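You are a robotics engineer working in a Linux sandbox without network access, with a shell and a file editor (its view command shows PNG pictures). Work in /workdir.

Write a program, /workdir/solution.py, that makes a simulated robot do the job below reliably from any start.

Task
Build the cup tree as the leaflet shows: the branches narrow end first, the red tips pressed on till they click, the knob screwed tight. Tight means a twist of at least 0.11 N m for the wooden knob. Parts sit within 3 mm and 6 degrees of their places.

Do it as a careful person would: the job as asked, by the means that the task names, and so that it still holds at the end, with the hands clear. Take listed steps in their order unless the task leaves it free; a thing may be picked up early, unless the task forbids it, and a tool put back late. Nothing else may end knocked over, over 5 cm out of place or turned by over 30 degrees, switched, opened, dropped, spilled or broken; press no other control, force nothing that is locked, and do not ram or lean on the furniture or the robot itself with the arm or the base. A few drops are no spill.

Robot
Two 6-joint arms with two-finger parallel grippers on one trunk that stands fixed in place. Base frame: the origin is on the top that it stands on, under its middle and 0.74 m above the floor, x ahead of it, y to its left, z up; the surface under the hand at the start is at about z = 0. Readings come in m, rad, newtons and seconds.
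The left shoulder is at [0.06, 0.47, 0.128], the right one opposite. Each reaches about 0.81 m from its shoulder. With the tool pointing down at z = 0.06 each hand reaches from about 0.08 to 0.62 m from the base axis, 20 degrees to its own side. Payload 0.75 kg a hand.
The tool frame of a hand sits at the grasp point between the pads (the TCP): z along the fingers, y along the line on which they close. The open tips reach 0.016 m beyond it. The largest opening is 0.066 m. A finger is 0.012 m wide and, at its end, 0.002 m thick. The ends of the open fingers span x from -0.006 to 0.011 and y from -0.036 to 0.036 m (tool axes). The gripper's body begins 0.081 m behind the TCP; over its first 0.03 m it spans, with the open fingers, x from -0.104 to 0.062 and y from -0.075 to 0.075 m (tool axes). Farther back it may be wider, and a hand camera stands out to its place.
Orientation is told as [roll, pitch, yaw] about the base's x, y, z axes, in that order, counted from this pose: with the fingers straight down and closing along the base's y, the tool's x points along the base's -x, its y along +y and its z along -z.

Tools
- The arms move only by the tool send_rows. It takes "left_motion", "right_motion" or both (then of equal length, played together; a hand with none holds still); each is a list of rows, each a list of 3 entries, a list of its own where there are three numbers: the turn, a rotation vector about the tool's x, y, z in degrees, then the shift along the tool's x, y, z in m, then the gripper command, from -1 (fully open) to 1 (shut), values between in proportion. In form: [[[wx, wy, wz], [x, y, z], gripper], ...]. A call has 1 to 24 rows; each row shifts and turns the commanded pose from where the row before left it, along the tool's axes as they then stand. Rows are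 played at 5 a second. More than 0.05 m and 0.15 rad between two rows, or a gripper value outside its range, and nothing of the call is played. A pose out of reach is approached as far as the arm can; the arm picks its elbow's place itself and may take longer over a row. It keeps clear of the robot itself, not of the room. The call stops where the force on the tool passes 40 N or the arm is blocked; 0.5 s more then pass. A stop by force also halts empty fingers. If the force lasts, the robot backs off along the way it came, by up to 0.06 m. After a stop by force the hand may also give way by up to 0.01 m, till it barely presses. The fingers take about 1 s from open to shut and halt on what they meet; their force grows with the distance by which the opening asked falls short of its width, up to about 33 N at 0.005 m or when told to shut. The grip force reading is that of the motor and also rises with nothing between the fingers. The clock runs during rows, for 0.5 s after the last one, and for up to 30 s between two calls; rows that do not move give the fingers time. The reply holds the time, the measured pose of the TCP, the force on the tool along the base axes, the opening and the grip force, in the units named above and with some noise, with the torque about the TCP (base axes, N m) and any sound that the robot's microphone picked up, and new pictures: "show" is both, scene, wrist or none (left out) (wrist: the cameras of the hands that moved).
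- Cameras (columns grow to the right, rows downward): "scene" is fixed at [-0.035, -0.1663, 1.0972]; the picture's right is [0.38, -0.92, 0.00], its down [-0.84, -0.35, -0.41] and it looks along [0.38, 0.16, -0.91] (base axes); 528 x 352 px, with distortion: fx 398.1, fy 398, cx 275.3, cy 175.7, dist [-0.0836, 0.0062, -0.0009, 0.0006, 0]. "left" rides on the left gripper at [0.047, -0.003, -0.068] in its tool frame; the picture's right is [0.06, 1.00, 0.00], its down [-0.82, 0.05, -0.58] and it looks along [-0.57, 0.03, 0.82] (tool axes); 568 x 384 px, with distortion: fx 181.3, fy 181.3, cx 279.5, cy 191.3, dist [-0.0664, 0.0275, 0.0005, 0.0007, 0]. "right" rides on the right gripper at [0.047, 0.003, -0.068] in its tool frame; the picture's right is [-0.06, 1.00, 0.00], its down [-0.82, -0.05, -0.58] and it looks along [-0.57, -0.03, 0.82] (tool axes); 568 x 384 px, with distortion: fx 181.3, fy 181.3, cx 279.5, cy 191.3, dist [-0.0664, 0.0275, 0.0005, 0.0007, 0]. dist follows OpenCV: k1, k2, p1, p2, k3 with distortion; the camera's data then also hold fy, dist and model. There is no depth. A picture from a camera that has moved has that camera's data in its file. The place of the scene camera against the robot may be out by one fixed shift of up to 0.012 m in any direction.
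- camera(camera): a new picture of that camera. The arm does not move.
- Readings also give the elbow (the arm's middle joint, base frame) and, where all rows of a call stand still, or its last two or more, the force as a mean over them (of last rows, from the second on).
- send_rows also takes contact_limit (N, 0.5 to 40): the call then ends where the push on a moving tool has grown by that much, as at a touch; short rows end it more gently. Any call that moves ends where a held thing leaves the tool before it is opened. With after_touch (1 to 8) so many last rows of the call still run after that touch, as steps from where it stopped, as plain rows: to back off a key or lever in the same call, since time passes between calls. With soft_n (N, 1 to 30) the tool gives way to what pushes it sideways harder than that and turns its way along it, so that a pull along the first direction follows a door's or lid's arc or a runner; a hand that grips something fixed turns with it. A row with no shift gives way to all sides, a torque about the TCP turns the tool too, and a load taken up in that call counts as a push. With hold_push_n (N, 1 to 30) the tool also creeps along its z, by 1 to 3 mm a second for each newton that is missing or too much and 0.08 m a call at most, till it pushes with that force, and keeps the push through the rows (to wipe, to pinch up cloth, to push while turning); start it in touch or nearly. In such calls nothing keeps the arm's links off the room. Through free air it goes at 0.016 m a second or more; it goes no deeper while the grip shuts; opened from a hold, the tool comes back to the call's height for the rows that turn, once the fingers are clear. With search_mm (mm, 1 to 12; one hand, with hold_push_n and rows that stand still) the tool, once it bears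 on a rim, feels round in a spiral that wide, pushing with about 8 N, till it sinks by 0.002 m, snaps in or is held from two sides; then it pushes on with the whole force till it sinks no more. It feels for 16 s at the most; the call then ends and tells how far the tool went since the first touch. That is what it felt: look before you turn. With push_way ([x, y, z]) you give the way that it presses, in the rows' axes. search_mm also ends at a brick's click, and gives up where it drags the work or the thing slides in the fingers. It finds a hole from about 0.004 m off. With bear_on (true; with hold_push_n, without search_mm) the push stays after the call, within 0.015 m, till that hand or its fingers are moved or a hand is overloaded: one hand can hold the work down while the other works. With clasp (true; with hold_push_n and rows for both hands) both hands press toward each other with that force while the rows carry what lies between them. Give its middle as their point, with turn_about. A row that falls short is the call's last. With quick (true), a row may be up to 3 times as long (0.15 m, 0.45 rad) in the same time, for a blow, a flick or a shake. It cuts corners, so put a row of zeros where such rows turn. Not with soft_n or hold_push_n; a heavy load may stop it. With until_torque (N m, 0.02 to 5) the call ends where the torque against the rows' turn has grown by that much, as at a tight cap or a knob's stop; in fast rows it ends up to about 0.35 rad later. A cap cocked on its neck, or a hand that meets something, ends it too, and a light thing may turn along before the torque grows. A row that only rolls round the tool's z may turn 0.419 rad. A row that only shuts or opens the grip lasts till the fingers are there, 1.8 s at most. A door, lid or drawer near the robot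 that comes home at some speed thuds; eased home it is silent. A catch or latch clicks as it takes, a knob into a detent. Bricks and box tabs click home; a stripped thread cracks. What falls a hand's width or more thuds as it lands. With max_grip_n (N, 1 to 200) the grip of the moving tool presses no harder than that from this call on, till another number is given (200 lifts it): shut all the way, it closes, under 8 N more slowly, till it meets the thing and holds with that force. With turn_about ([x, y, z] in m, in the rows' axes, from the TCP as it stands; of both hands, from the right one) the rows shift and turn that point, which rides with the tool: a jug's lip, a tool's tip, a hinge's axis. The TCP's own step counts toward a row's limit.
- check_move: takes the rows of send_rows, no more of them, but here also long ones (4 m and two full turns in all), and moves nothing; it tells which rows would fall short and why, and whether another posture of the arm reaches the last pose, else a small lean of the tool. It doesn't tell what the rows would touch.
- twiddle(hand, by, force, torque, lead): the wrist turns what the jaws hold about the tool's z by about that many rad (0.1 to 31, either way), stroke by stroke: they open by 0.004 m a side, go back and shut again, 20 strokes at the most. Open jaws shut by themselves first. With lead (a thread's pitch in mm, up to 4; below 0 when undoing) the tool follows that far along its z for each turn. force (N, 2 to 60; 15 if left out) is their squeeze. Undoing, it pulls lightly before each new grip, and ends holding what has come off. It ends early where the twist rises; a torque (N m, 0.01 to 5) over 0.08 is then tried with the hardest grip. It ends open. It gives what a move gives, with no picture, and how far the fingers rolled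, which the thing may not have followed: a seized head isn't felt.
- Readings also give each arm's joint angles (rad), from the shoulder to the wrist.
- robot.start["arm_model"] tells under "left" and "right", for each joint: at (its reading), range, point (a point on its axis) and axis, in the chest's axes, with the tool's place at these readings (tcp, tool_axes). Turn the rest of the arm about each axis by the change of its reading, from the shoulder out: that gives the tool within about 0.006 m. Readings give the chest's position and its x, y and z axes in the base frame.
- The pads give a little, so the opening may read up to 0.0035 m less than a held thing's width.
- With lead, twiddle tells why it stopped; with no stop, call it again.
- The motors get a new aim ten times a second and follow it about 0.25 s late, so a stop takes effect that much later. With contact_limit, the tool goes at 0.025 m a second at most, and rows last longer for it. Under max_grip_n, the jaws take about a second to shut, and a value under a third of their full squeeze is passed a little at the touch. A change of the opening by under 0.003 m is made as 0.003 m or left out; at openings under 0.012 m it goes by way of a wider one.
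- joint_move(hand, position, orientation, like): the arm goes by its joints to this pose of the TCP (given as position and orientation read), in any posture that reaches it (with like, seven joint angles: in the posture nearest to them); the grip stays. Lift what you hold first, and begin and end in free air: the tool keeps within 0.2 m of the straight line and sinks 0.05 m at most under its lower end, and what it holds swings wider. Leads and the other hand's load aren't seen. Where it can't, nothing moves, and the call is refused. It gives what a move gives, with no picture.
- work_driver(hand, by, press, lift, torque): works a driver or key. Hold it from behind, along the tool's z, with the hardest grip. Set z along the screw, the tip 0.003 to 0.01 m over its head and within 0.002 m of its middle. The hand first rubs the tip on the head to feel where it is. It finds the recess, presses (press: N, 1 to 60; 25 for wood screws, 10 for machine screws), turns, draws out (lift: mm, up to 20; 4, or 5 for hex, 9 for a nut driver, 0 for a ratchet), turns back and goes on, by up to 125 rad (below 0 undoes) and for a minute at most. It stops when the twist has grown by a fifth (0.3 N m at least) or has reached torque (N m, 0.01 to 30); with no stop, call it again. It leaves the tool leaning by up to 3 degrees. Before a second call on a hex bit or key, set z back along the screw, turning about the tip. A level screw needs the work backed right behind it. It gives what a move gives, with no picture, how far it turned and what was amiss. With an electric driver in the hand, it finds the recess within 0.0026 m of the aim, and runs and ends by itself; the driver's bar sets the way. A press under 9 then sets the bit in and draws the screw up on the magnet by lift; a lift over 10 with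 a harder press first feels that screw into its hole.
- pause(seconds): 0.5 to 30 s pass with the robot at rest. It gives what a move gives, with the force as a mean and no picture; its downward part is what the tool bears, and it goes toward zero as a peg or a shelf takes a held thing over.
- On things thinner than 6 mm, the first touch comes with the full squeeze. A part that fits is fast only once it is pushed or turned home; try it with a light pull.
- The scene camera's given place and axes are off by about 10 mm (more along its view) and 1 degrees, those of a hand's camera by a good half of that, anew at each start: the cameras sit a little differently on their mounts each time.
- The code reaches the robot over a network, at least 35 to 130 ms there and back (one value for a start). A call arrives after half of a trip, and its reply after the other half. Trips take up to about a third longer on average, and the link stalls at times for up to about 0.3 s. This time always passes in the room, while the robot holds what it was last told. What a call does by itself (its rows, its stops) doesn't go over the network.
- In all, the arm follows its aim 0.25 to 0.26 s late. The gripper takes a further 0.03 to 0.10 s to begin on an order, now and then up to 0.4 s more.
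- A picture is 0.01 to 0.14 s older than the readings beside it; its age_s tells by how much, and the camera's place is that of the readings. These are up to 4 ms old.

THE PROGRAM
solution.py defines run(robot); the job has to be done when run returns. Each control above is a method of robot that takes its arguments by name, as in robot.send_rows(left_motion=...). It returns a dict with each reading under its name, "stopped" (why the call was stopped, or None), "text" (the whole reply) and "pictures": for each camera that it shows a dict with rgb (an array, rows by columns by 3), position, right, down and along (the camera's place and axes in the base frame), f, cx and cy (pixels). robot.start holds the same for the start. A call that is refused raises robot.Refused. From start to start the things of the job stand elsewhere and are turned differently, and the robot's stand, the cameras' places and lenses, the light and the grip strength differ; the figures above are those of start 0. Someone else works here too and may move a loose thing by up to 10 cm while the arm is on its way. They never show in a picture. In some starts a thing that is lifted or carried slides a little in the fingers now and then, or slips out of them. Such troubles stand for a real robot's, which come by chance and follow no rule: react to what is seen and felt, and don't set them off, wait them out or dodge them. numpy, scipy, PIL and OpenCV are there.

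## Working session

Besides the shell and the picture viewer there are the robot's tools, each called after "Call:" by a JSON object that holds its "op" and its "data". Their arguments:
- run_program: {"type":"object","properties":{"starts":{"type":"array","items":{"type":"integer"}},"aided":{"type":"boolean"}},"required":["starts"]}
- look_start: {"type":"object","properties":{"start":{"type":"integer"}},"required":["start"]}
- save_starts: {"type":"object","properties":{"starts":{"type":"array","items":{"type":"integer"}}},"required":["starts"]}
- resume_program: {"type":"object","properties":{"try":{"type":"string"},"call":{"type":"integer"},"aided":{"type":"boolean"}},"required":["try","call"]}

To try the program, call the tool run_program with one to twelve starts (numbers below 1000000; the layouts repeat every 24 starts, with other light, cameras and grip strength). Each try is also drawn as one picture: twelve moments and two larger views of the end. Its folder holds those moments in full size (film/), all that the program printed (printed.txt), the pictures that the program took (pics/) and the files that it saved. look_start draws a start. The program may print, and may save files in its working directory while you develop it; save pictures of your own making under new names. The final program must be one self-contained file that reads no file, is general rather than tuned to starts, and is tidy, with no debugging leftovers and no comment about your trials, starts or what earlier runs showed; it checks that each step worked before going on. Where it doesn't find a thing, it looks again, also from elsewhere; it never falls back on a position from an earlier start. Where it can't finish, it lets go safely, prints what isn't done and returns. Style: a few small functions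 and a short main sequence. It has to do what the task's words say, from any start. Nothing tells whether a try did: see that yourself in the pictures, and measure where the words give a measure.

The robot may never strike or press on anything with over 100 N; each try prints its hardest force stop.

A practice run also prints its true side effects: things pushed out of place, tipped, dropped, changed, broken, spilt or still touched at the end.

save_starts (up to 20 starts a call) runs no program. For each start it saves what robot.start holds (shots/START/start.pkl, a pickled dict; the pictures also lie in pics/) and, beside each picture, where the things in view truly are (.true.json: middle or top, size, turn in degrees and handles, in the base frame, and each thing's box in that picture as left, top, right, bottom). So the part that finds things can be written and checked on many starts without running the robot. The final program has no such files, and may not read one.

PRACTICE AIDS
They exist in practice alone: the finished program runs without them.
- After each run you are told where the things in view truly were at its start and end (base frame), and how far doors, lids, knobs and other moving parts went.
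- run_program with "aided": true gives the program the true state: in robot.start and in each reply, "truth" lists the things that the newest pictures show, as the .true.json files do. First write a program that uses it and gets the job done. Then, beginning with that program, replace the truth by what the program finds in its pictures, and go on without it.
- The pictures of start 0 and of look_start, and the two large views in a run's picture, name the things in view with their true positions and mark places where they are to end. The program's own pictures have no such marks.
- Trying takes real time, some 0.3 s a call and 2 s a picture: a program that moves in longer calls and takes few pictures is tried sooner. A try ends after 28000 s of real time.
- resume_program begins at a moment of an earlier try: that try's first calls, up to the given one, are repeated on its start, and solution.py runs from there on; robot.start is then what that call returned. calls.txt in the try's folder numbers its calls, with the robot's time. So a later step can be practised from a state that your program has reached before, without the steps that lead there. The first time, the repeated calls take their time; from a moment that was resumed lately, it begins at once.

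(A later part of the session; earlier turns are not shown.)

```bash
cd /workdir && ls && cat mk.sh && wc -l src/* && cat src/a_geom.py src/b_vision.py src/c_parts.py
```

```text
__pycache__
a1.py
a10.py
a11.py
a12.py
a13.py
a14.py
a15.py
a16.py
a17.py
a18.py
a19.py
a2.py
a3.py
a4.py
a5.py
a6.py
a7.py
a8.py
a9.py
an.py
b1.py
b2.py
b3.py
b4.py
b5.py
b6.py
b7.py
c1.py
c2.py
c3.py
c4.py
c5.py
c6.py
c7.py
c8.py
c9.py
core.py
coredev.py
dbg.txt
ed.py
ex
explore_lib.txt
fing.py
fing2.py
fit0.py
fit1.py
fit2.py
kin.py
lg.sh
lg2.sh
mk.sh
mont.py
pics
runs
sh.py
shots
solution.py
src
start0
v
vis.py
#!/bin/bash
# mk.sh [experiment files]: build solution.py (no argument: the final, stripped file)
cd /workdir; cat src/[a-z]_*.py > core.py; cat core.py src/dev.py > coredev.py
if [ -n "$1" ]; then cat coredev.py "$@" > solution.py; else grep -v '  #D$' core.py > solution.py; fi
python3 -m py_compile solution.py
  180 src/a_geom.py
  226 src/b_vision.py
  108 src/c_parts.py
  157 src/d_find.py
   76 src/dev.py
  213 src/e_hand.py
  108 src/f_plan.py
  180 src/g_bench.py
  193 src/h_pick.py
  296 src/i_build.py
  120 src/j_knob.py
   65 src/z_main.py
 1922 total
"""Build the cup tree: four branches, four red tips, then the wooden knob."""
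import collections
import copy
import itertools
import re

import cv2
import numpy as np
from scipy.optimize import least_squares
from scipy.sparse.csgraph import dijkstra
from scipy.spatial.transform import Rotation

X, Y, Z = np.eye(3)
RNG = np.random.default_rng(0)


class Trouble(Exception):
    """A step did not go as planned."""


# ------------------------------------------------------------------ geometry

def unit(v):
    v = np.asarray(v, float)
    return v / np.maximum(np.linalg.norm(v, axis=-1, keepdims=True), 1e-12)


def norm(v):
    return float(np.linalg.norm(v))


def turn(w):
    return Rotation.from_rotvec(w).as_matrix()


def rotvec(R):
    return Rotation.from_matrix(R).as_rotvec()


def about(axis, angle):
    """Rotation about the x (0), y (1) or z (2) axis, for one angle or an array of them."""
    i, j = (axis + 1) % 3, (axis + 2) % 3
    R = np.zeros(np.shape(angle) + (3, 3))
    R[..., axis, axis] = 1
    R[..., i, i] = R[..., j, j] = np.cos(angle)
    R[..., j, i] = np.sin(angle)
    R[..., i, j] = -R[..., j, i]
    return R


def swing(a, b):
    """The least rotation that takes direction a to direction b."""
    c = np.cross(a, b)
    return turn(unit(c) * np.arctan2(norm(c), a @ b))


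def wrap(angle, period=2 * np.pi):
    return (angle + period / 2) % period - period / 2


def heading(angle):
    return np.array([np.cos(angle), np.sin(angle), 0.0])


def bearing(v):
    return np.arctan2(v[1], v[0])


class Pose:
    """A rigid placement; a @ b chains two, a @ points carries points."""

    def __init__(self, p=(0, 0, 0), R=np.eye(3)):
        self.p, self.R = np.array(p, float), np.array(R, float)

    def __matmul__(self, other):
        if isinstance(other, Pose):
            return Pose(self.R @ other.p + self.p, self.R @ other.R)
        return np.asarray(other, float) @ self.R.T + self.p

    def __add__(self, shift):
        return Pose(self.p + shift, self.R)

    @property
    def inv(self):
        return Pose(-self.p @ self.R, self.R.T)

    @property
    def z(self):
        return self.R[:, 2]

    @property
    def yaw(self):
        return bearing(self.R[:, 0])

    @property
    def upright(self):
        """The same place and yaw, flat on the table."""
        return Pose(self.p * [1, 1, 0], about(2, self.yaw))

    def spun(self, angle):
        return Pose(self.p, self.R @ about(2, angle))

    def turned(self, R, pivot):
        return Pose(pivot + R @ (self.p - pivot), R @ self.R)

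    def towards(self, other, share):
        w = rotvec(self.R.T @ other.R)
        return Pose(self.p + share * (other.p - self.p), self.R @ turn(share * w))

    def gap(self, other):
        return norm(other.p - self.p), norm(rotvec(self.R.T @ other.R))


# ---------------------------------------------------------------- kinematics

UPPER_ARM, UPPER_BEND, FOREARM, WRIST_TO_TCP = 0.3059, 0.196, 0.3, 0.1997
JOINT_LOW = np.array([-3.05, -1.81, 0.035, -3.05, -1.83, -3.05])
JOINT_HIGH = np.array([3.05, 1.22, 3.10, 3.05, 2.199, 3.05])
FLANGE = about(1, np.pi / 2)
FINGERS_DOWN = np.diag([-1.0, 1.0, -1.0])


class Linkage:
    """The six-joint arm on one side; the left one mirrors the right.
    `offsets` (of the joints) and `bias` (of the tool) tell how it differs from its readings."""

    def __init__(self, side):
        self.mirror = -1 if side == "left" else 1
        self.shoulder = np.array([0.06, -0.47 * self.mirror, 0.128])
        self.offsets, self.bias = np.zeros(6), Pose()

    def links(self, postures):
        """Elbow, wrist, tool position and tool axes for one posture or an array of them."""
        q = (postures + self.offsets).T
        waist = about(2, self.mirror * q[0])
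        elbow = self.shoulder + UPPER_ARM * (waist @ about(1, q[1] + UPPER_BEND))[..., 2]
        fore = waist @ about(1, q[1] + q[2] - np.pi / 2)
        wrist = elbow + FOREARM * fore[..., 0]
        R = fore @ about(0, self.mirror * q[3]) @ about(1, q[4]) @ about(0, self.mirror * q[5]) @ FLANGE
        return elbow, wrist, wrist + R @ (WRIST_TO_TCP * Z + self.bias.p), R @ self.bias.R

    def tool(self, q):
        return Pose(*self.links(q)[2:])

    def joints(self, pose):
        """Joint readings for a tool pose, or None beyond the arm's length."""
        pose = pose @ self.bias.inv
        w = pose.p - WRIST_TO_TCP * pose.z - self.shoulder
        out, span = np.hypot(w[0], w[1]), norm(w)
        if not 0.05 < span < UPPER_ARM + FOREARM - 1e-4:
            return None
        waist = np.arctan2(w[1], w[0])
        up = np.arctan2(out, w[2]) - np.arccos((UPPER_ARM ** 2 + span ** 2 - FOREARM ** 2) / (2 * UPPER_ARM * span))
        fore = np.arctan2(UPPER_ARM * np.cos(up) - w[2], out - UPPER_ARM * np.sin(up))
        M = (about(2, waist) @ about(1, fore)).T @ pose.R @ FLANGE.T
        q = [self.mirror * waist, up - UPPER_BEND, fore + np.pi / 2 - up + UPPER_BEND,
             self.mirror * np.arctan2(M[1, 0], -M[2, 0]), np.arccos(np.clip(M[0, 0], -1, 1)),
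             self.mirror * np.arctan2(M[0, 1], M[0, 2])]
        return q - self.offsets

    def torques(self, q, point, force):
        """The joint torques that put this force on a point that rides with the tool."""
        return np.array([(self.tool(q + 1e-5 * e) @ point - self.tool(q) @ point) @ force for e in np.eye(6)]) / 1e-5

    def ease(self, postures):
        """How far (about rad) the worst of these postures is from limits and singular postures."""
        if postures is None:
            return -1.0
        q = np.atleast_2d(postures)
        wrist = self.links(q)[1] - self.shoulder
        margins = [q - JOINT_LOW, JOINT_HIGH - q, q[:, 2] - 0.3, q[:, 4] - 0.25, 2.5 - abs(q[:, 3]),
                   5 * (np.hypot(*wrist.T[:2]) - 0.1), 10 * (0.604 - np.linalg.norm(wrist, axis=1))]
        return min(margin.min() for margin in margins)

    def through(self, poses):
        """Postures for a run of poses, or None if one is out of reach or the wrist would flip."""
        postures = [self.joints(pose) for pose in poses]
        if any(q is None for q in postures) or abs(np.diff(postures, axis=0)).max(initial=0) > 1:
            return None
        return np.array(postures)


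# ------------------------------------------------- pictures and edge fitting

class View:
    """A picture with its camera's pose; `blind` marks pixels to leave out."""

    def __init__(self, picture, pose):
        self.rgb = cv2.GaussianBlur(picture["rgb"].astype(np.float32), (0, 0), 0.5)
        self.pose = pose
        self.focus = np.array([picture["f"], picture.get("fy", picture["f"])])
        self.centre = np.array([picture["cx"], picture["cy"]])
        self.lens = np.array(picture.get("dist", np.zeros(5)), float)
        self.blind = np.zeros(self.rgb.shape[:2], np.uint8)

    def moved_to(self, pose):
        """The same picture with another camera pose."""
        other = copy.copy(self)
        other.pose = pose
        return other

    def _pixel(self, xy):
        k1, k2, p1, p2, k3 = self.lens[:5]
        x, y = xy[..., 0], xy[..., 1]
        r2 = np.minimum(x * x + y * y, 6.0)
        scale = 1 + r2 * (k1 + r2 * (k2 + r2 * k3))
        bent = np.stack([x * scale + 2 * p1 * x * y + p2 * (r2 + 2 * x * x),
                         y * scale + 2 * p2 * x * y + p1 * (r2 + 2 * y * y)], -1)
        return bent * self.focus + self.centre

    def project(self, points):
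        c = (np.asarray(points) - self.pose.p) @ self.pose.R
        return self._pixel(c[..., :2] / np.maximum(c[..., 2:], 1e-3))

    def ray(self, uv):
        xy = (np.asarray(uv, float) - self.centre) / self.focus
        for _ in range(20):
            xy = xy + 0.7 * (uv - self._pixel(xy)) / self.focus
        return unit(np.concatenate([xy, np.ones_like(xy[..., :1])], -1) @ self.pose.R.T)

    def at_height(self, uv, z):
        ray = self.ray(uv)
        return self.pose.p + ray * (z - self.pose.p[2]) / np.minimum(ray[..., 2:], -1e-3)

    def shows(self, uv):
        rows, columns = self.blind.shape
        u, v = np.round(np.clip(uv, -9, 9999)).astype(int).T
        inside = (u > 1) & (v > 1) & (u < columns - 2) & (v < rows - 2)
        return (inside & (self.blind[v * inside, u * inside] == 0)).T


def sample(image, uv):
    uv = uv.astype(np.float32)
    return cv2.remap(image, uv[..., 0], uv[..., 1], cv2.INTER_LINEAR, borderMode=cv2.BORDER_REPLICATE)


def beyond(excess):
    """Signed distance from a solid, given how far a point lies outside each pair of its faces."""
    return np.sqrt((np.maximum(excess, 0) ** 2).sum(-1)) + np.minimum(excess.max(-1), 0)


class Block:
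    """A box with its middle at `pose`."""

    def __init__(self, pose, size):
        self.pose, self.size = pose, np.array(size, float)

    def distance(self, points):
        return beyond(abs((points - self.pose.p) @ self.pose.R) - self.size / 2)


class Rod:
    """A solid cylinder from `start` to `end`. Its sides and the listed rings
    (place along it from 0 to 1, radius, shade) show as edges. A shade of +1 says
    that the outside is the brighter, 0 that it may be either."""

    def __init__(self, start, end, radius, shade=0, rings=(), step=0.003):
        self.start, self.end = np.array(start, float), np.array(end, float)
        self.radius, self.shade, self.rings, self.step = radius, shade, rings, step
        self.length, self.axis = norm(self.end - self.start), unit(self.end - self.start)

    def placed(self, pose):
        return Rod(pose @ self.start, pose @ self.end, self.radius, self.shade, self.rings, self.step)

    def distance(self, points):
        w = points - (self.start + self.end) / 2
        along = w @ self.axis
        across = np.sqrt(np.maximum((w * w).sum(-1) - along ** 2, 0))
        return beyond(np.stack([abs(along) - self.length / 2, across - self.radius], -1))

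    def edges(self, eye):
        """Rows of point, tangent, outward direction and shade, as seen from `eye`."""
        away = eye - self.start - self.axis * ((eye - self.start) @ self.axis)
        u = unit(away + 1e-9 * np.cross(self.axis, [0.6, 0.7, 0.2]))
        v = np.cross(self.axis, u)
        c = min(self.radius / max(norm(away), 1e-9), 1.0)
        n = int(self.length / self.step) if c < 1 else 0
        along = self.start + np.outer((np.arange(n) + 0.5) / max(n, 1), self.end - self.start)
        rows = [np.c_[along + self.radius * out, np.tile(np.r_[self.axis, out, self.shade], (n, 1))]
                for out in (c * u + s * np.sqrt(1 - c * c) * v for s in (1, -1))]
        for place, radius, shade in self.rings:
            n = int(np.clip(2800 * radius, 16, 90))
            t = np.arange(n)[:, None] * 2 * np.pi / n
            out = np.cos(t) * u + np.sin(t) * v
            middle = self.start + place * (self.end - self.start)
            rows.append(np.c_[middle + radius * out, np.cross(self.axis, out), out, np.full(n, shade)])
        return np.vstack(rows)

    def hides(self, points, eye, swell=-0.0003):
        w, d = points - self.start, eye - points
        wa, da = w @ self.axis, d @ self.axis + 1e-12
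        wp, dp = w - np.outer(wa, self.axis), d - np.outer(da, self.axis)
        a, b = (dp * dp).sum(1) + 1e-12, (wp * dp).sum(1)
        disc = b * b - a * ((wp * wp).sum(1) - (self.radius + swell) ** 2)
        root = np.sqrt(np.maximum(disc, 0))
        t0, t1 = (-swell - wa) / da, (self.length + swell - wa) / da
        enter = np.maximum(np.maximum((-b - root) / a, np.minimum(t0, t1)), 0)
        leave = np.minimum(np.minimum((-b + root) / a, np.maximum(t0, t1)), 1)
        return (disc > 0) & (leave > enter)


class Line:
    """A straight edge that hides nothing."""

    def __init__(self, start, end, outward, count, shade=1):
        t = np.linspace(0.08, 0.95, count)[:, None]
        self.rows = np.c_[start + t * (end - start), np.tile(np.r_[unit(end - start), outward, shade], (count, 1))]

    def edges(self, eye):
        return self.rows

    def hides(self, points, eye):
        return np.zeros(len(points), bool)


def outline(view, shape, pose, blockers=()):
    """The shape's visible edge points: place, pixel, outward normal in the picture, shade."""
    eye = pose.inv @ view.pose.p
    rows = np.vstack([part.edges(eye) for part in shape])
    rows = rows[~np.any([part.hides(rows[:, :3], eye) for part in shape], 0)]
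    points = pose @ rows[:, :3]
    uv = view.project(points)
    keep = view.shows(uv)
    for rod in blockers:
        keep &= ~rod.hides(points, view.pose.p, swell=0.0015)
    rows, points, uv = rows[keep], points[keep], uv[keep]
    normal = unit(view.project(points + 1e-4 * rows[:, 3:6] @ pose.R.T) - uv)[:, ::-1] * [1, -1]
    outward = view.project(points + 1e-4 * rows[:, 6:9] @ pose.R.T) - uv
    normal *= np.where((outward * normal).sum(1) < 0, -1, 1)[:, None]
    return points, uv, normal, rows[:, 9]


def contrast(view, uv, normal, shade, reach):
    """Edge strength (0 to 1) at half-pixel steps across each edge point."""
    across = np.arange(-reach - 1, reach + 1.01, 0.5)[None, :, None] * normal[:, None]
    tangent = normal[:, ::-1] * [-1, 1]
    line = sum(sample(view.rgb, (uv + s * tangent)[:, None] + across) for s in (-1, 0, 1)) / 3
    step = line[:, 4:] - line[:, :-4]
    level = cv2.blur(line.mean(2), (13, 1))[:, 2:-2] + 12
    strength = np.linalg.norm(step, axis=2) / level
    strength *= np.where(shade[:, None] * step.mean(2) < 0, 0.3, 1)
    return strength / (strength + 0.25)


def freedom(shifts=(), turns=()):
    """The motions a fit may use, each given as one standard deviation."""
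    return np.array([np.r_[s, 0, 0, 0] for s in shifts] + [np.r_[0, 0, 0, t] for t in turns]).T


class Fit:
    """Moves a guessed pose until the edges of a shape lie on edges of pictures.
    `sights` lists (view, shape, blockers); `free` comes from freedom()."""

    def __init__(self, sights, guess, pivot, free, search=(12, 5)):
        self.sights, self.guess, self.pivot, self.free = sights, guess, np.array(pivot, float), free
        self.x = np.zeros(free.shape[1])
        self.match, self.count = 0.0, 0
        for k, reach in enumerate(search):
            self._search(reach, reach / search[0])
        for blur in (1.8, 1.3, 1.0, 0.8, 0.7):
            self._refine(blur)
        self.pose = self._pose(self.x)

    def _pose(self, x):
        twist = self.free @ x
        return self.guess.turned(turn(twist[3:]), self.pivot) + twist[:3]

    def _measure(self, reach):
        pose = self._pose(self.x)
        pivot = self.pivot + (self.free @ self.x)[:3]
        slopes, strengths = [np.zeros((0, len(self.x)))], [np.zeros((0, 4 * reach + 1))]
        for view, shape, blockers in self.sights:
            points, uv, normal, shade = outline(view, shape, pose, blockers)
            if len(points):
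                moves = [t[:3] + np.cross(t[3:], points - pivot) for t in self.free.T]
                slopes.append(np.stack([((view.project(points + 0.01 * m) - uv) * normal).sum(1) * 100 for m in moves], 1))
                strengths.append(contrast(view, uv, normal, shade, reach))
        return np.vstack(slopes), np.vstack(strengths)

    def _search(self, reach, width):
        slope, strength = self._measure(reach)
        if len(slope) < 8:
            return
        strength = cv2.GaussianBlur(strength, (0, 0), sigmaX=reach / 5, sigmaY=0.01)
        strength[:, [0, -1]] = strength.mean(1, keepdims=True)
        tries = np.vstack([0 * self.x, RNG.normal(size=(500 * len(self.x), len(self.x))) * 1.2 * width])
        for _ in range(5):
            at = np.clip(np.round(2 * (tries @ slope.T + reach)).astype(int), 0, 4 * reach)
            score = 2 * strength[np.arange(len(slope)), at].sum(1) - 0.5 * ((tries + self.x) ** 2).sum(1)
            best = tries[np.argsort(-score)[:30]]
            mix = RNG.normal(size=(600, len(best))) / np.sqrt(len(best))
            tries = np.vstack([best, best[RNG.integers(10, size=600)] + 0.7 * mix @ (best - best.mean(0))])
        self.x = self.x + best[0]

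    def _refine(self, blur):
        slope, strength = self._measure(4)
        before, here, after = strength[:, :-2], strength[:, 1:-1], strength[:, 2:]
        peak = (here >= before) & (here > after)
        at = np.arange(-3.5, 3.6, 0.5) + peak * 0.25 * (before - after) / np.minimum(before - 2 * here + after, -1e-9)
        weight = peak * here ** 2 * np.exp(-0.5 * (at / blur) ** 2)
        total = weight.sum(1)
        offset, trust = (weight * at).sum(1) / (total + 1e-9), total / (total + 0.08)
        normal = slope.T @ (slope * trust[:, None]) + np.eye(len(self.x))
        self.x = self.x + np.linalg.solve(normal, slope.T @ (trust * offset) - self.x)
        self.spread = self.free @ np.linalg.inv(normal) @ self.free.T
        self.count, self.match = len(trust), trust.sum() / max(len(trust), 1)


# ----------------------------------------------------------------- the parts

BASE_RADIUS, POST_TOP, STUD_TOP = 0.065, 0.2, 0.211
SLANT = np.radians(44.5)
STAND_MIDDLE = 0.1 * Z


def socket(k):
    """The mouth of socket k in the stand's frame: z points out of it, x up towards the post."""
    R = about(2, k * np.pi / 2) @ about(1, SLANT) @ about(2, np.pi)
    return Pose(0.0315 * heading(k * np.pi / 2) + (0.1559 if k % 2 else 0.1008) * Z, R)


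SOCKETS = [socket(k) for k in range(4)]
ROUND_STAND = [Rod(0 * Z, 0.0065 * Z, BASE_RADIUS, rings=[(0, 0.0653, 1), (1, 0.0657, 0)], step=1),
               Rod(0.0065 * Z, 0.0195 * Z, 0.015, rings=[(1, 0.015, 0)], step=0.006),
               Rod(0.02 * Z, POST_TOP * Z, 0.011, rings=[(1, 0.0107, 0)], step=0.004),
               Rod(POST_TOP * Z, STUD_TOP * Z, 0.0037, rings=[(1, 0.0037, 0)])]
ROUND_STAND += [Rod(z * Z, (z + 0.0292) * Z, 0.013, 1, [(0, 0.013, 0), (1, 0.013, 0)]) for z in (0.0556, 0.1114)]
STAND = ROUND_STAND + [Rod(s.p - 0.04 * s.z, s.p, 0.0083, 1, [(1, 0.0083, 0), (1, 0.0052, 1)], 0.002) for s in SOCKETS]

# A part's frame sits in the end that goes on first, with z towards its other end.
# `grasp` is the place along it that the pads take, `width` what the fingers then read.
Kind = collections.namedtuple("Kind", "name length radius grasp width shape")
BRANCH = Kind("branch", 0.09, 0.0062, 0.074, 0.0114, [
    Rod(0 * Z, 0.022 * Z, 0.0051, rings=[(0, 0.0051, 0)], step=0.002),
    Rod(0.026 * Z, 0.09 * Z, 0.0063, rings=[(1, 0.0061, 0), (1, 0.0053, 1)])])
TIP = Kind("red tip", 0.019, 0.009, 0.0155, 0.0168, [
    Rod(0 * Z, 0.017 * Z, 0.0091, rings=[(0, 0.0091, 0), (1, 0.0091, 0)], step=0.0012),
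    Rod(0.017 * Z, 0.019 * Z, 0.003, step=1)])
KNOB = Kind("knob", 0.035, 0.017, 0.028, 0.0322, [
    Rod(0 * Z, 0.013 * Z, 0.012, rings=[(0, 0.0118, 0)], step=0.002),
    Rod(0.018 * Z, 0.031 * Z, 0.0168, rings=[(0, 0.0168, 0), (1, 0.0166, 0)], step=0.002),
    Rod(0.031 * Z, 0.035 * Z, 0.012, step=1)])
SOCKET_DEPTH, TIP_DEPTH, DROOP = 0.022, 0.0115, 0.07
BRANCH_END = Pose(BRANCH.length * Z)

# The parts in their places, in the stand's frame. A branch droops by the play it has in its socket.
BRANCH_SEATS = [s @ Pose(-SOCKET_DEPTH / 2 * Z, about(1, -DROOP)) @ Pose(-SOCKET_DEPTH / 2 * Z) for s in SOCKETS]
TIP_SEATS = [seat @ BRANCH_END @ Pose(-TIP_DEPTH * Z) for seat in BRANCH_SEATS]
KNOB_STARTED, KNOB_SEAT = Pose((STUD_TOP - 0.004) * Z), Pose(POST_TOP * Z)

HOLDER_SIZE = np.array([0.182, 0.048, 0.024])
SLOT_DEPTH = 0.018
SLOTS = [Pose([x, 0, HOLDER_SIZE[2] - SLOT_DEPTH]) for x in (-0.069, -0.023, 0.023, 0.069)]
LEAFLET = Pose(R=about(1, np.radians(20))) @ Pose([0.02, 0, 0.142])
LEAFLET_SIZE = np.array([0.04, 0.42, 0.284])


def placed(shape, pose):
    return [rod.placed(pose) for rod in shape]


class Part:
    """A branch, tip or knob. Its pose is in the frame of what bears it: the table, a hand or the stand."""

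    def __init__(self, kind, pose):
        self.kind, self.pose = kind, pose

    @property
    def rods(self):
        return placed(self.kind.shape, self.pose)

    @property
    def middle(self):
        return self.pose @ (self.kind.length / 2 * Z)

    @property
    def spheres(self):
        length, radius = self.kind.length, self.kind.radius
        return [np.r_[self.pose @ (z * Z), radius] for z in np.linspace(radius, length - radius, int(length / radius / 1.5))]


# Per finger: corners of its tip (camera side first), then a point far back on the edge from each.
FINGER_POINTS = {-1: np.array([[8.9, 0.55, 17.7], [-0.75, -0.05, 16.2], [15.2, 15.6, -15], [-19.9, 5.3, -35]]) / 1000,
                 1: np.array([[9.15, 0.5, 17.35], [-0.55, -0.15, 15.95], [15.95, 13.8, -15], [-18.6, 4.9, -35]]) / 1000}
PAD = np.array([0.0035, 0, 0.006])


def finger_points(side, opening):
    return (FINGER_POINTS[side] + Y * opening / 2) * [1, side, 1]


def finger_shape(opening):
    lines = []
    for side in (-1, 1):
        near, far, near_back, far_back = finger_points(side, opening)
        lines += [Line(near, near_back, X + side * Y, 16), Line(near, far, Z - side * Y, 6),
                  Line(far, far_back, -X - side * Y, 16)]
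    return lines


def blank_fingers(view):
    """Mark the pixels that the fingers cover."""
    rows, columns = view.blind.shape
    for side, border in ((-1, 0), (1, columns)):
        near, far, near_back, far_back = view.project(view.tool @ finger_points(side, view.opening))
        low = far + (far_back - far) * (rows - far[1]) / max(far_back[1] - far[1], 1)
        corners = [near, far, low, (border, rows), (border, near_back[1] - 12), near_back]
        cv2.fillPoly(view.blind, [np.round(corners).astype(np.int32)], 1)
    view.blind = cv2.dilate(view.blind, np.ones((5, 5), np.uint8))


# The robot's own camera pole and the feet of its arms.
ROBOT = [Block(Pose([-0.15, 0, 0.6]), [0.36, 0.07, 1.2]), Rod(0 * Z, 0.06 * Z, 0.05)]
ROBOT += [Rod([0.06, y, 0], [0.06, y, z], radius) for y in (-0.47, 0.47) for z, radius in ((0.025, 0.105), (0.16, 0.06))]
```

```bash
cd /workdir && cat src/d_find.py src/e_hand.py
```

```text
# ------------------------------------------------------------ finding things

class Chart:
    """A square patch of the table, as pictures show it from above."""

    def __init__(self, middle, half, cell):
        steps = np.arange(-half, half + cell / 2, cell)
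        self.cell = cell
        self.points = np.stack(np.meshgrid(middle[0] + steps, middle[1] + steps, [0.0]), -1)[:, :, 0]

    def lay(self, view, image, height):
        """An image of this view laid on the plane at this height; NaN where the view doesn't show it."""
        points = self.points + height * Z
        uv = view.project(points)
        seen = view.shows(uv) & (unit(view.pose.p - points)[..., 2] > 0.35)
        return np.where(seen[..., None], sample(image, uv), np.nan)

    def colours(self, views, height):
        """The median tint of each cell, which keeps only what lies at about this height."""
        laid = np.sort([self.lay(view, tint(view), height) for view in views], 0)
        count = np.isfinite(laid).sum(0, keepdims=True)
        return (np.take_along_axis(laid, (count - 1) // 2, 0) + np.take_along_axis(laid, count // 2, 0))[0] / 2

    def match(self, image, inside, around, yaw=0.0):
        """At each cell, the image's mean inside one shape less its mean in the rest of another."""
        steps = self.cell * np.arange(-int(0.23 / self.cell), int(0.23 / self.cell) + 1)
        offsets = np.stack(np.meshgrid(steps, steps, [0.0]), -1)[:, :, 0] @ about(2, yaw)
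        inner, outer = (np.clip(0.5 - shape.distance(offsets) / self.cell, 0, 1) for shape in (inside, around))
        outer *= 1 - inner
        return cv2.filter2D(np.nan_to_num(image), -1, inner / inner.sum() - outer / outer.sum())

    def find(self, image, inside, around, least, apart, yaws=(0.0,)):
        """The poses on the table where the match is best, best first and some way apart."""
        scores = np.array([self.match(image, inside, around, yaw) for yaw in yaws])
        found = []
        while scores.max() > least and len(found) < 8:
            k, row, column = np.unravel_index(np.argmax(scores), scores.shape)
            found.append(Pose(self.points[row, column], about(2, yaws[k])))
            found[-1].score = scores.max()  #D
            scores[:, np.linalg.norm(self.points - found[-1].p, axis=2) < apart] = least
        return found


ANY_YAW = np.diag([0, 0, 0, 0, 0, 9.0])
WORK_AREA = Chart((0.25, 0.15), 0.3, 0.005)
TABLE = Chart((0.3, -0.05), 0.65, 0.003)


def tint(view):
    """Log colours against those of the table, which takes out the light's colour and strength."""
    colours = np.log(view.rgb + 4)
    table = WORK_AREA.lay(view, colours, 0).reshape(-1, 3)
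    return colours - np.nanmedian(table if np.isfinite(table).any() else colours[view.blind == 0], 0)


def redness(colours):
    red, green, blue = np.moveaxis(colours, -1, 0)
    return np.clip((red - green - 2 * np.maximum(green - blue - 0.1, 0)) / 0.7, 0, 1)


def woodiness(colours):
    red, green, blue = np.moveaxis(colours, -1, 0)
    return np.clip(np.min([red - green, green - blue, 0.54 - (red - green)], 0) / 0.22, 0, 1)


def darkness(colours):
    return np.clip(-colours[..., 1] / 0.6, 0, 1)


def whiteness(colours):
    red, green, blue = np.moveaxis(colours, -1, 0)
    return np.clip((blue + 3 * (blue - green)) / 0.7, 0, 1)


def disc(radius):
    return Rod(-Z, Z, radius)


def bar(length, width, x=0.0):
    return Block(Pose(x * X), [length, width, 1])


def spot_stand(views, chart):
    """The stand's rough place, from pictures whose poses may be some degrees off."""
    size = int(0.05 / chart.cell) | 1
    total = 0
    for view in views:
        score = chart.match(darkness(chart.colours([view], 0.005)), disc(BASE_RADIUS), disc(BASE_RADIUS + 0.02))
        total = total + cv2.blur(cv2.dilate(np.maximum(score - 0.2, 0), np.ones((size, size))), (size, size))
    total[np.min([thing.distance(chart.points) for thing in ROBOT], 0) < 0.05] = 0
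    return Pose(chart.points[np.unravel_index(np.argmax(total), total.shape)]) if total.max() > 0.15 else None


def spot_tips(views, chart):
    return chart.find(redness(chart.colours(views, 0.012)), disc(0.009), disc(0.022), 0.45, 0.016)


def spot_knobs(views, chart):
    return chart.find(woodiness(chart.colours(views, 0.024)), disc(0.016), disc(0.034), 0.45, 0.04)


def spot_holders(views, chart):
    return chart.find(woodiness(chart.colours(views, 0.022)), bar(0.182, 0.048), bar(0.21, 0.076), 0.5, 0.1,
                      np.radians(np.arange(-90, 90, 3)))


def spot_leaflets(views, chart):
    """Poses of the leaflets that stand on the table: the middle of the front edge, x pointing behind."""
    white = np.nan_to_num(whiteness(chart.colours(views, 0)), nan=0.3)
    return chart.find(white, bar(0.018, 0.42, 0.009), bar(0.036, 0.47), 0.48, 0.2, np.radians(np.arange(-40, 41, 2)))


def support(views, shape, pose, blockers=()):
    """How strongly the pictures show edges along the shape's outline, from 0 to 1."""
    strengths = [np.zeros(1)]
    for view in views:
        _, uv, normal, shade = outline(view, shape, pose, blockers)
        if len(uv):
            strengths.append(contrast(view, uv, normal, shade, 1).max(1))
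    return np.concatenate(strengths).mean()


def best_yaw(views, shape, pose, yaws):
    """The upright pose, turned by one of these angles, that the pictures support best."""
    return pose.spun(max(yaws, key=lambda yaw: support(views, shape, pose.spun(yaw)) - 0.003 * abs(yaw)))


def calibrate(hand, views, rough):
    """Correct the hand's arm and these views of its camera by the stand in them. Returns the stand's pose."""
    hand.calibrate_camera(views[::3])
    for view in views:
        view.pose = view.tool @ hand.camera
    stand = None
    for shape in (ROUND_STAND, ROUND_STAND, STAND):
        sightings = []
        for view in views:
            guess = stand or spot_stand([view], Chart(rough.p, 0.14, 0.005))
            if guess is None:
                continue
            shift, tilt = (0.004, 0.015) if stand else (0.01, 0.04)
            free = freedom(shift * np.eye(3), [tilt * X, tilt * Y, 0.05 * Z])
            fit = Fit([(view, shape, ())], guess, guess @ STAND_MIDDLE, free, search=(10, 4) if stand else (24, 10, 5))
            if fit.match > 0.5 and fit.count > 60:
                sightings.append((view.q, view.tool.inv @ fit.pose, fit.spread + (shape is not STAND) * ANY_YAW))
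        if len(sightings) < 4:
            raise Trouble("the stand does not show in enough pictures")
        stand = hand.calibrate_arm(sightings, stand or rough)
        for view in views:
            view.tool = hand.arm.tool(view.q)
            view.pose = view.tool @ hand.camera
        if shape is not STAND:
            stand = best_yaw(views, STAND[-4:], stand, np.radians(np.arange(0, 180, 4)))
    hand.calibrated = True
    dbg('calibrated', len(sightings), mm(hand.arm.offsets, 0), mm(stand.p), deg(stand.yaw))  #D
    return stand


# ------------------------------------------------------------------ the hand

FULL_OPENING = 0.066
ARM_ERRORS = np.repeat([0.006, 0.035, 0.002, 0.006], 3)
ARM_NOISE = np.diag(np.repeat([0.0005, 0.003], 3) ** 2)
JOINT_STIFFNESS = np.array([200, 200, 200, 40, 20, 20])
SHAKE, SWINGS = np.array([1, 1, -1, 1, 1, -1]), np.repeat([1.25, -1.15, 1, -0.8], 2)


def picture_pose(picture):
    axes = np.c_[picture["right"], picture["down"], picture["along"]]
    return Pose(picture["position"], Rotation.from_matrix(axes).as_matrix())


def straight(start, goal, step=0.02):
    """Poses on the straight way from start to goal, both included."""
    shift, angle = start.gap(goal)
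    n = max(1, int(np.ceil(max(shift / step, angle / 0.1))))
    return [start.towards(goal, k / n) for k in range(n + 1)]


class Hand:
    """One arm with its gripper and camera. `aim` is the posture it was last told, `q` the one it reads.
    A joint rests `sag` short of its aim, give or take the `band` within which its friction holds it."""

    def __init__(self, robot, side):
        self.robot, self.side = robot, side
        self.motors, self.arm = Linkage(side), Linkage(side)
        self.part, self.heard, self.calibrated = None, [], False
        self.read(robot.start)
        self.forget_aim()
        self.camera = self.pose.inv @ picture_pose(robot.start["pictures"][side])
        self.grip = float(1 - 2 * min(self.opening / FULL_OPENING, 1))

    @property
    def pose(self):
        return self.arm.tool(self.q)

    @property
    def aimed(self):
        return self.arm.tool(self.aim)

    @property
    def band(self):
        reach = norm((self.arm.links(self.q)[1] - self.arm.shoulder)[:2])
        return np.array([2.3, 4 + 24 * reach, 8.3, 3, 3.3, 3.8]) / 1000

    def read(self, reply):
        self.reply = reply
        self.q = np.delete(reply[self.side + "_joint angles"], 2)
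        self.force = np.array(reply[self.side + "_force"])
        self.opening = reply[self.side + "_grip_width"]
        self.heard += re.findall(r"\w+", str(reply.get("heard") or ""))
        return reply

    def forget_aim(self):
        self.aim, self.sag = self.q.copy(), np.zeros(6)

    def play(self, postures, touching=False, **options):
        """Send one row for each posture. False if the arm stopped or fell short."""
        for first in range(0, len(postures), 24):
            batch, before = postures[first:first + 24], self.q
            poses = [self.motors.tool(q) for q in [self.aim, *batch]]
            steps = [a.inv @ b for a, b in zip(poses, poses[1:])]
            rows = [[np.degrees(rotvec(step.R)).tolist(), step.p.tolist(), self.grip] for step in steps]
            reply = self.read(self.robot.send_rows(**{self.side + "_motion": rows}, **options))
            self.aim = batch[-1]
            if self.part and self.opening < self.part.kind.width - 0.004:
                self.forget_aim()
                name, self.part = self.part.kind.name, None
                raise Trouble("the %s slipped out of the fingers" % name)
            if reply["stopped"] or "out of reach" in reply["text"]:
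                self.forget_aim()
                return False
            if not touching:
                moved, lag, band = self.q - before, self.aim - self.q, self.band
                trust = np.interp(abs(moved), [0.0015, 0.003, 0.03], [0, 0.5, 1])
                self.sag = np.clip(self.sag + trust * (lag - band * np.sign(moved) - self.sag), lag - band, lag + band)
        return True

    def follow(self, corners, **options):
        """Go through these postures, along straight lines in joint space."""
        postures = []
        for a, b in zip([self.aim] + list(corners), corners):
            for n in itertools.count(1):
                line = np.linspace(a, b, n + 1)
                poses = [self.motors.tool(q) for q in line]
                if (np.max([p.gap(q) for p, q in zip(poses, poses[1:])], 0) < [0.04, 0.135]).all():
                    break
            postures += list(line[1:])
        return self.play(postures, **options)

    def slide(self, goal, step=0.02, **options):
        """Move the commanded pose straight to the goal."""
        postures = self.arm.through(straight(self.aimed, goal, step))
        if self.arm.ease(postures) < -0.06:
            raise Trouble("the %s hand cannot go that way" % self.side)
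        return self.play(postures[1:], **options)

    def shift(self, by, step=0.02, **options):
        return self.slide(self.aimed + by, step, **options)

    def roll(self, to, step, **options):
        """Turn only the wrist's last joint."""
        count = int(np.ceil(abs(to - self.aim[5]) / step - 1e-6))
        return self.play([np.r_[self.aim[:5], q] for q in np.linspace(self.aim[5], to, count + 1)[1:]], **options)

    def posture_for(self, goal):
        posture = self.arm.joints(goal)
        if posture is None:
            raise Trouble("the %s hand cannot reach that far" % self.side)
        return posture

    def steer(self, goal, step=0.015, **options):
        """Move the measured pose straight to the goal, allowing for the joints' sag and friction."""
        wanted = self.posture_for(goal)
        way = np.where(abs(wanted - self.q) > 0.0011, np.sign(wanted - self.q), 0)
        return self.slide(self.arm.tool(wanted + self.sag + self.band * way), step, **options)

    def loosely(self, postures, **options):
        """Play these postures with the joints shaken loose, so that the hand yields to what it touches."""
        shares = np.resize(SWINGS, len(postures)) * (np.arange(len(postures)) < len(postures) - 1)
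        return self.play(postures + self.sag + np.outer(shares, self.band * SHAKE), touching=True, **options)

    def nudge(self, goal, lead=0.0):
        """A small step in touch with something; the aim may lead it, to push."""
        return self.loosely(np.tile(self.posture_for(goal) + lead, (len(SWINGS) + 1, 1)))

    def give(self, point, force):
        """How far the aim has to lead the posture for this force at a point that rides with the tool."""
        return self.arm.torques(self.q, point, force) / JOINT_STIFFNESS

    def creep(self, goal, way, point):
        """Nudge along a way through the last bit of free air, learning where the loosened joints come to rest."""
        self.settle(goal + -0.006 * way, point, 0.0015, 3)
        for gap in (0.004, 0.002, 0, 0, 0, 0):
            self.nudge(goal + -gap * way)
            short = (goal @ point - self.pose @ point) @ way
            target = goal + -(gap or short) * way
            if gap == 0 and norm(self.pose @ point - target @ point) < 0.0008:
                break
            self.sag = self.sag + 0.7 * (self.posture_for(target) - self.q)

    def feed(self, start, way, most, patience, gone=0.0):
        """Nudge on along a way from the start, until the hand has gone this far or trails its aim by more
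        than `patience`. Returns how far it has gone."""
        asked = gone
        while gone < most and asked - gone < patience:
            asked += 0.003 if patience - (asked - gone) > 0.0045 else 0.002
            going = self.nudge(start + asked * way)
            gone = (self.pose @ PAD - start @ PAD) @ way
            dbg('  feed', mm(asked), mm(gone), mm((self.pose @ self.part.pose.p - start @ self.part.pose.p) @ (start.R @ self.part.pose.R)) if self.part else '', np.round(self.force @ start.R, 1))  #D
            if not going:
                break
        return gone

    def settle(self, goal, point=PAD, within=0.0008, tries=6):
        """Steer until a point that rides with the tool is where the goal puts it."""
        for _ in range(tries):
            if norm(self.pose @ point - goal @ point) < within and self.pose.gap(goal)[1] < 0.012:
                break
            if not self.steer(goal):
                raise Trouble("the %s hand was stopped" % self.side)

    def set_opening(self, width, **options):
        self.grip = float(np.clip(1 - 2 * width / FULL_OPENING, -1, 1))
        self.play([self.aim], **options)

    def look(self):
        """A new picture from the hand's camera."""
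        picture = self.robot.camera(camera=self.side)["pictures"][self.side]
        view = View(picture, self.pose @ self.camera)
        view.tool, view.q, view.opening = self.pose, self.q, self.opening
        blank_fingers(view)
        return view

    def look_past(self):
        """A new picture, with the held part left out."""
        view = self.look()
        for *middle, radius in self.part.spheres if self.part else ():
            size = 1.5 * view.focus[0] * radius / norm(self.camera.inv @ middle)
            cv2.circle(view.blind, np.round(view.project(view.tool @ middle)).astype(int).tolist(), int(size) + 3, 1, -1)
        return view

    def calibrate_camera(self, views):
        """Find the camera's true place on the hand from the fingers in its pictures."""
        sights = []
        for view in views:
            local = view.moved_to(self.camera)
            local.blind = 0 * view.blind
            sights.append((local, finger_shape(view.opening), ()))
        free = freedom((self.camera.R * [0.0035, 0.0035, 0.007]).T, 0.006 * np.eye(3))
        fit = Fit(sights, Pose(), self.camera.p, free, search=(45, 18, 7))
        if fit.match > 0.55:
            self.camera = fit.pose.inv @ self.camera
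        return fit

    def calibrate_arm(self, sightings, stand):
        """Fit the arm's errors to sightings of the stand: (posture, stand in the tool's frame, spread).
        Returns the stand's pose."""
        def errors(x):
            e = x[:12] * ARM_ERRORS
            self.arm.offsets, self.arm.bias = e[:6], Pose(e[6:9], turn(e[9:]))
            upright = Pose(stand.p + 0.03 * np.r_[x[12:14], 0], stand.R @ about(2, 0.2 * x[14]))
            rows = [x]
            for q, seen, spread in sightings:
                found = self.arm.tool(q) @ seen
                miss = np.r_[found @ STAND_MIDDLE - upright @ STAND_MIDDLE, rotvec(found.R @ upright.R.T)]
                rows.append(np.linalg.solve(np.linalg.cholesky(spread + ARM_NOISE), miss))
            return np.concatenate(rows), upright
        return errors(least_squares(lambda x: errors(x)[0], np.zeros(15), loss="soft_l1", f_scale=2).x)[1]
```

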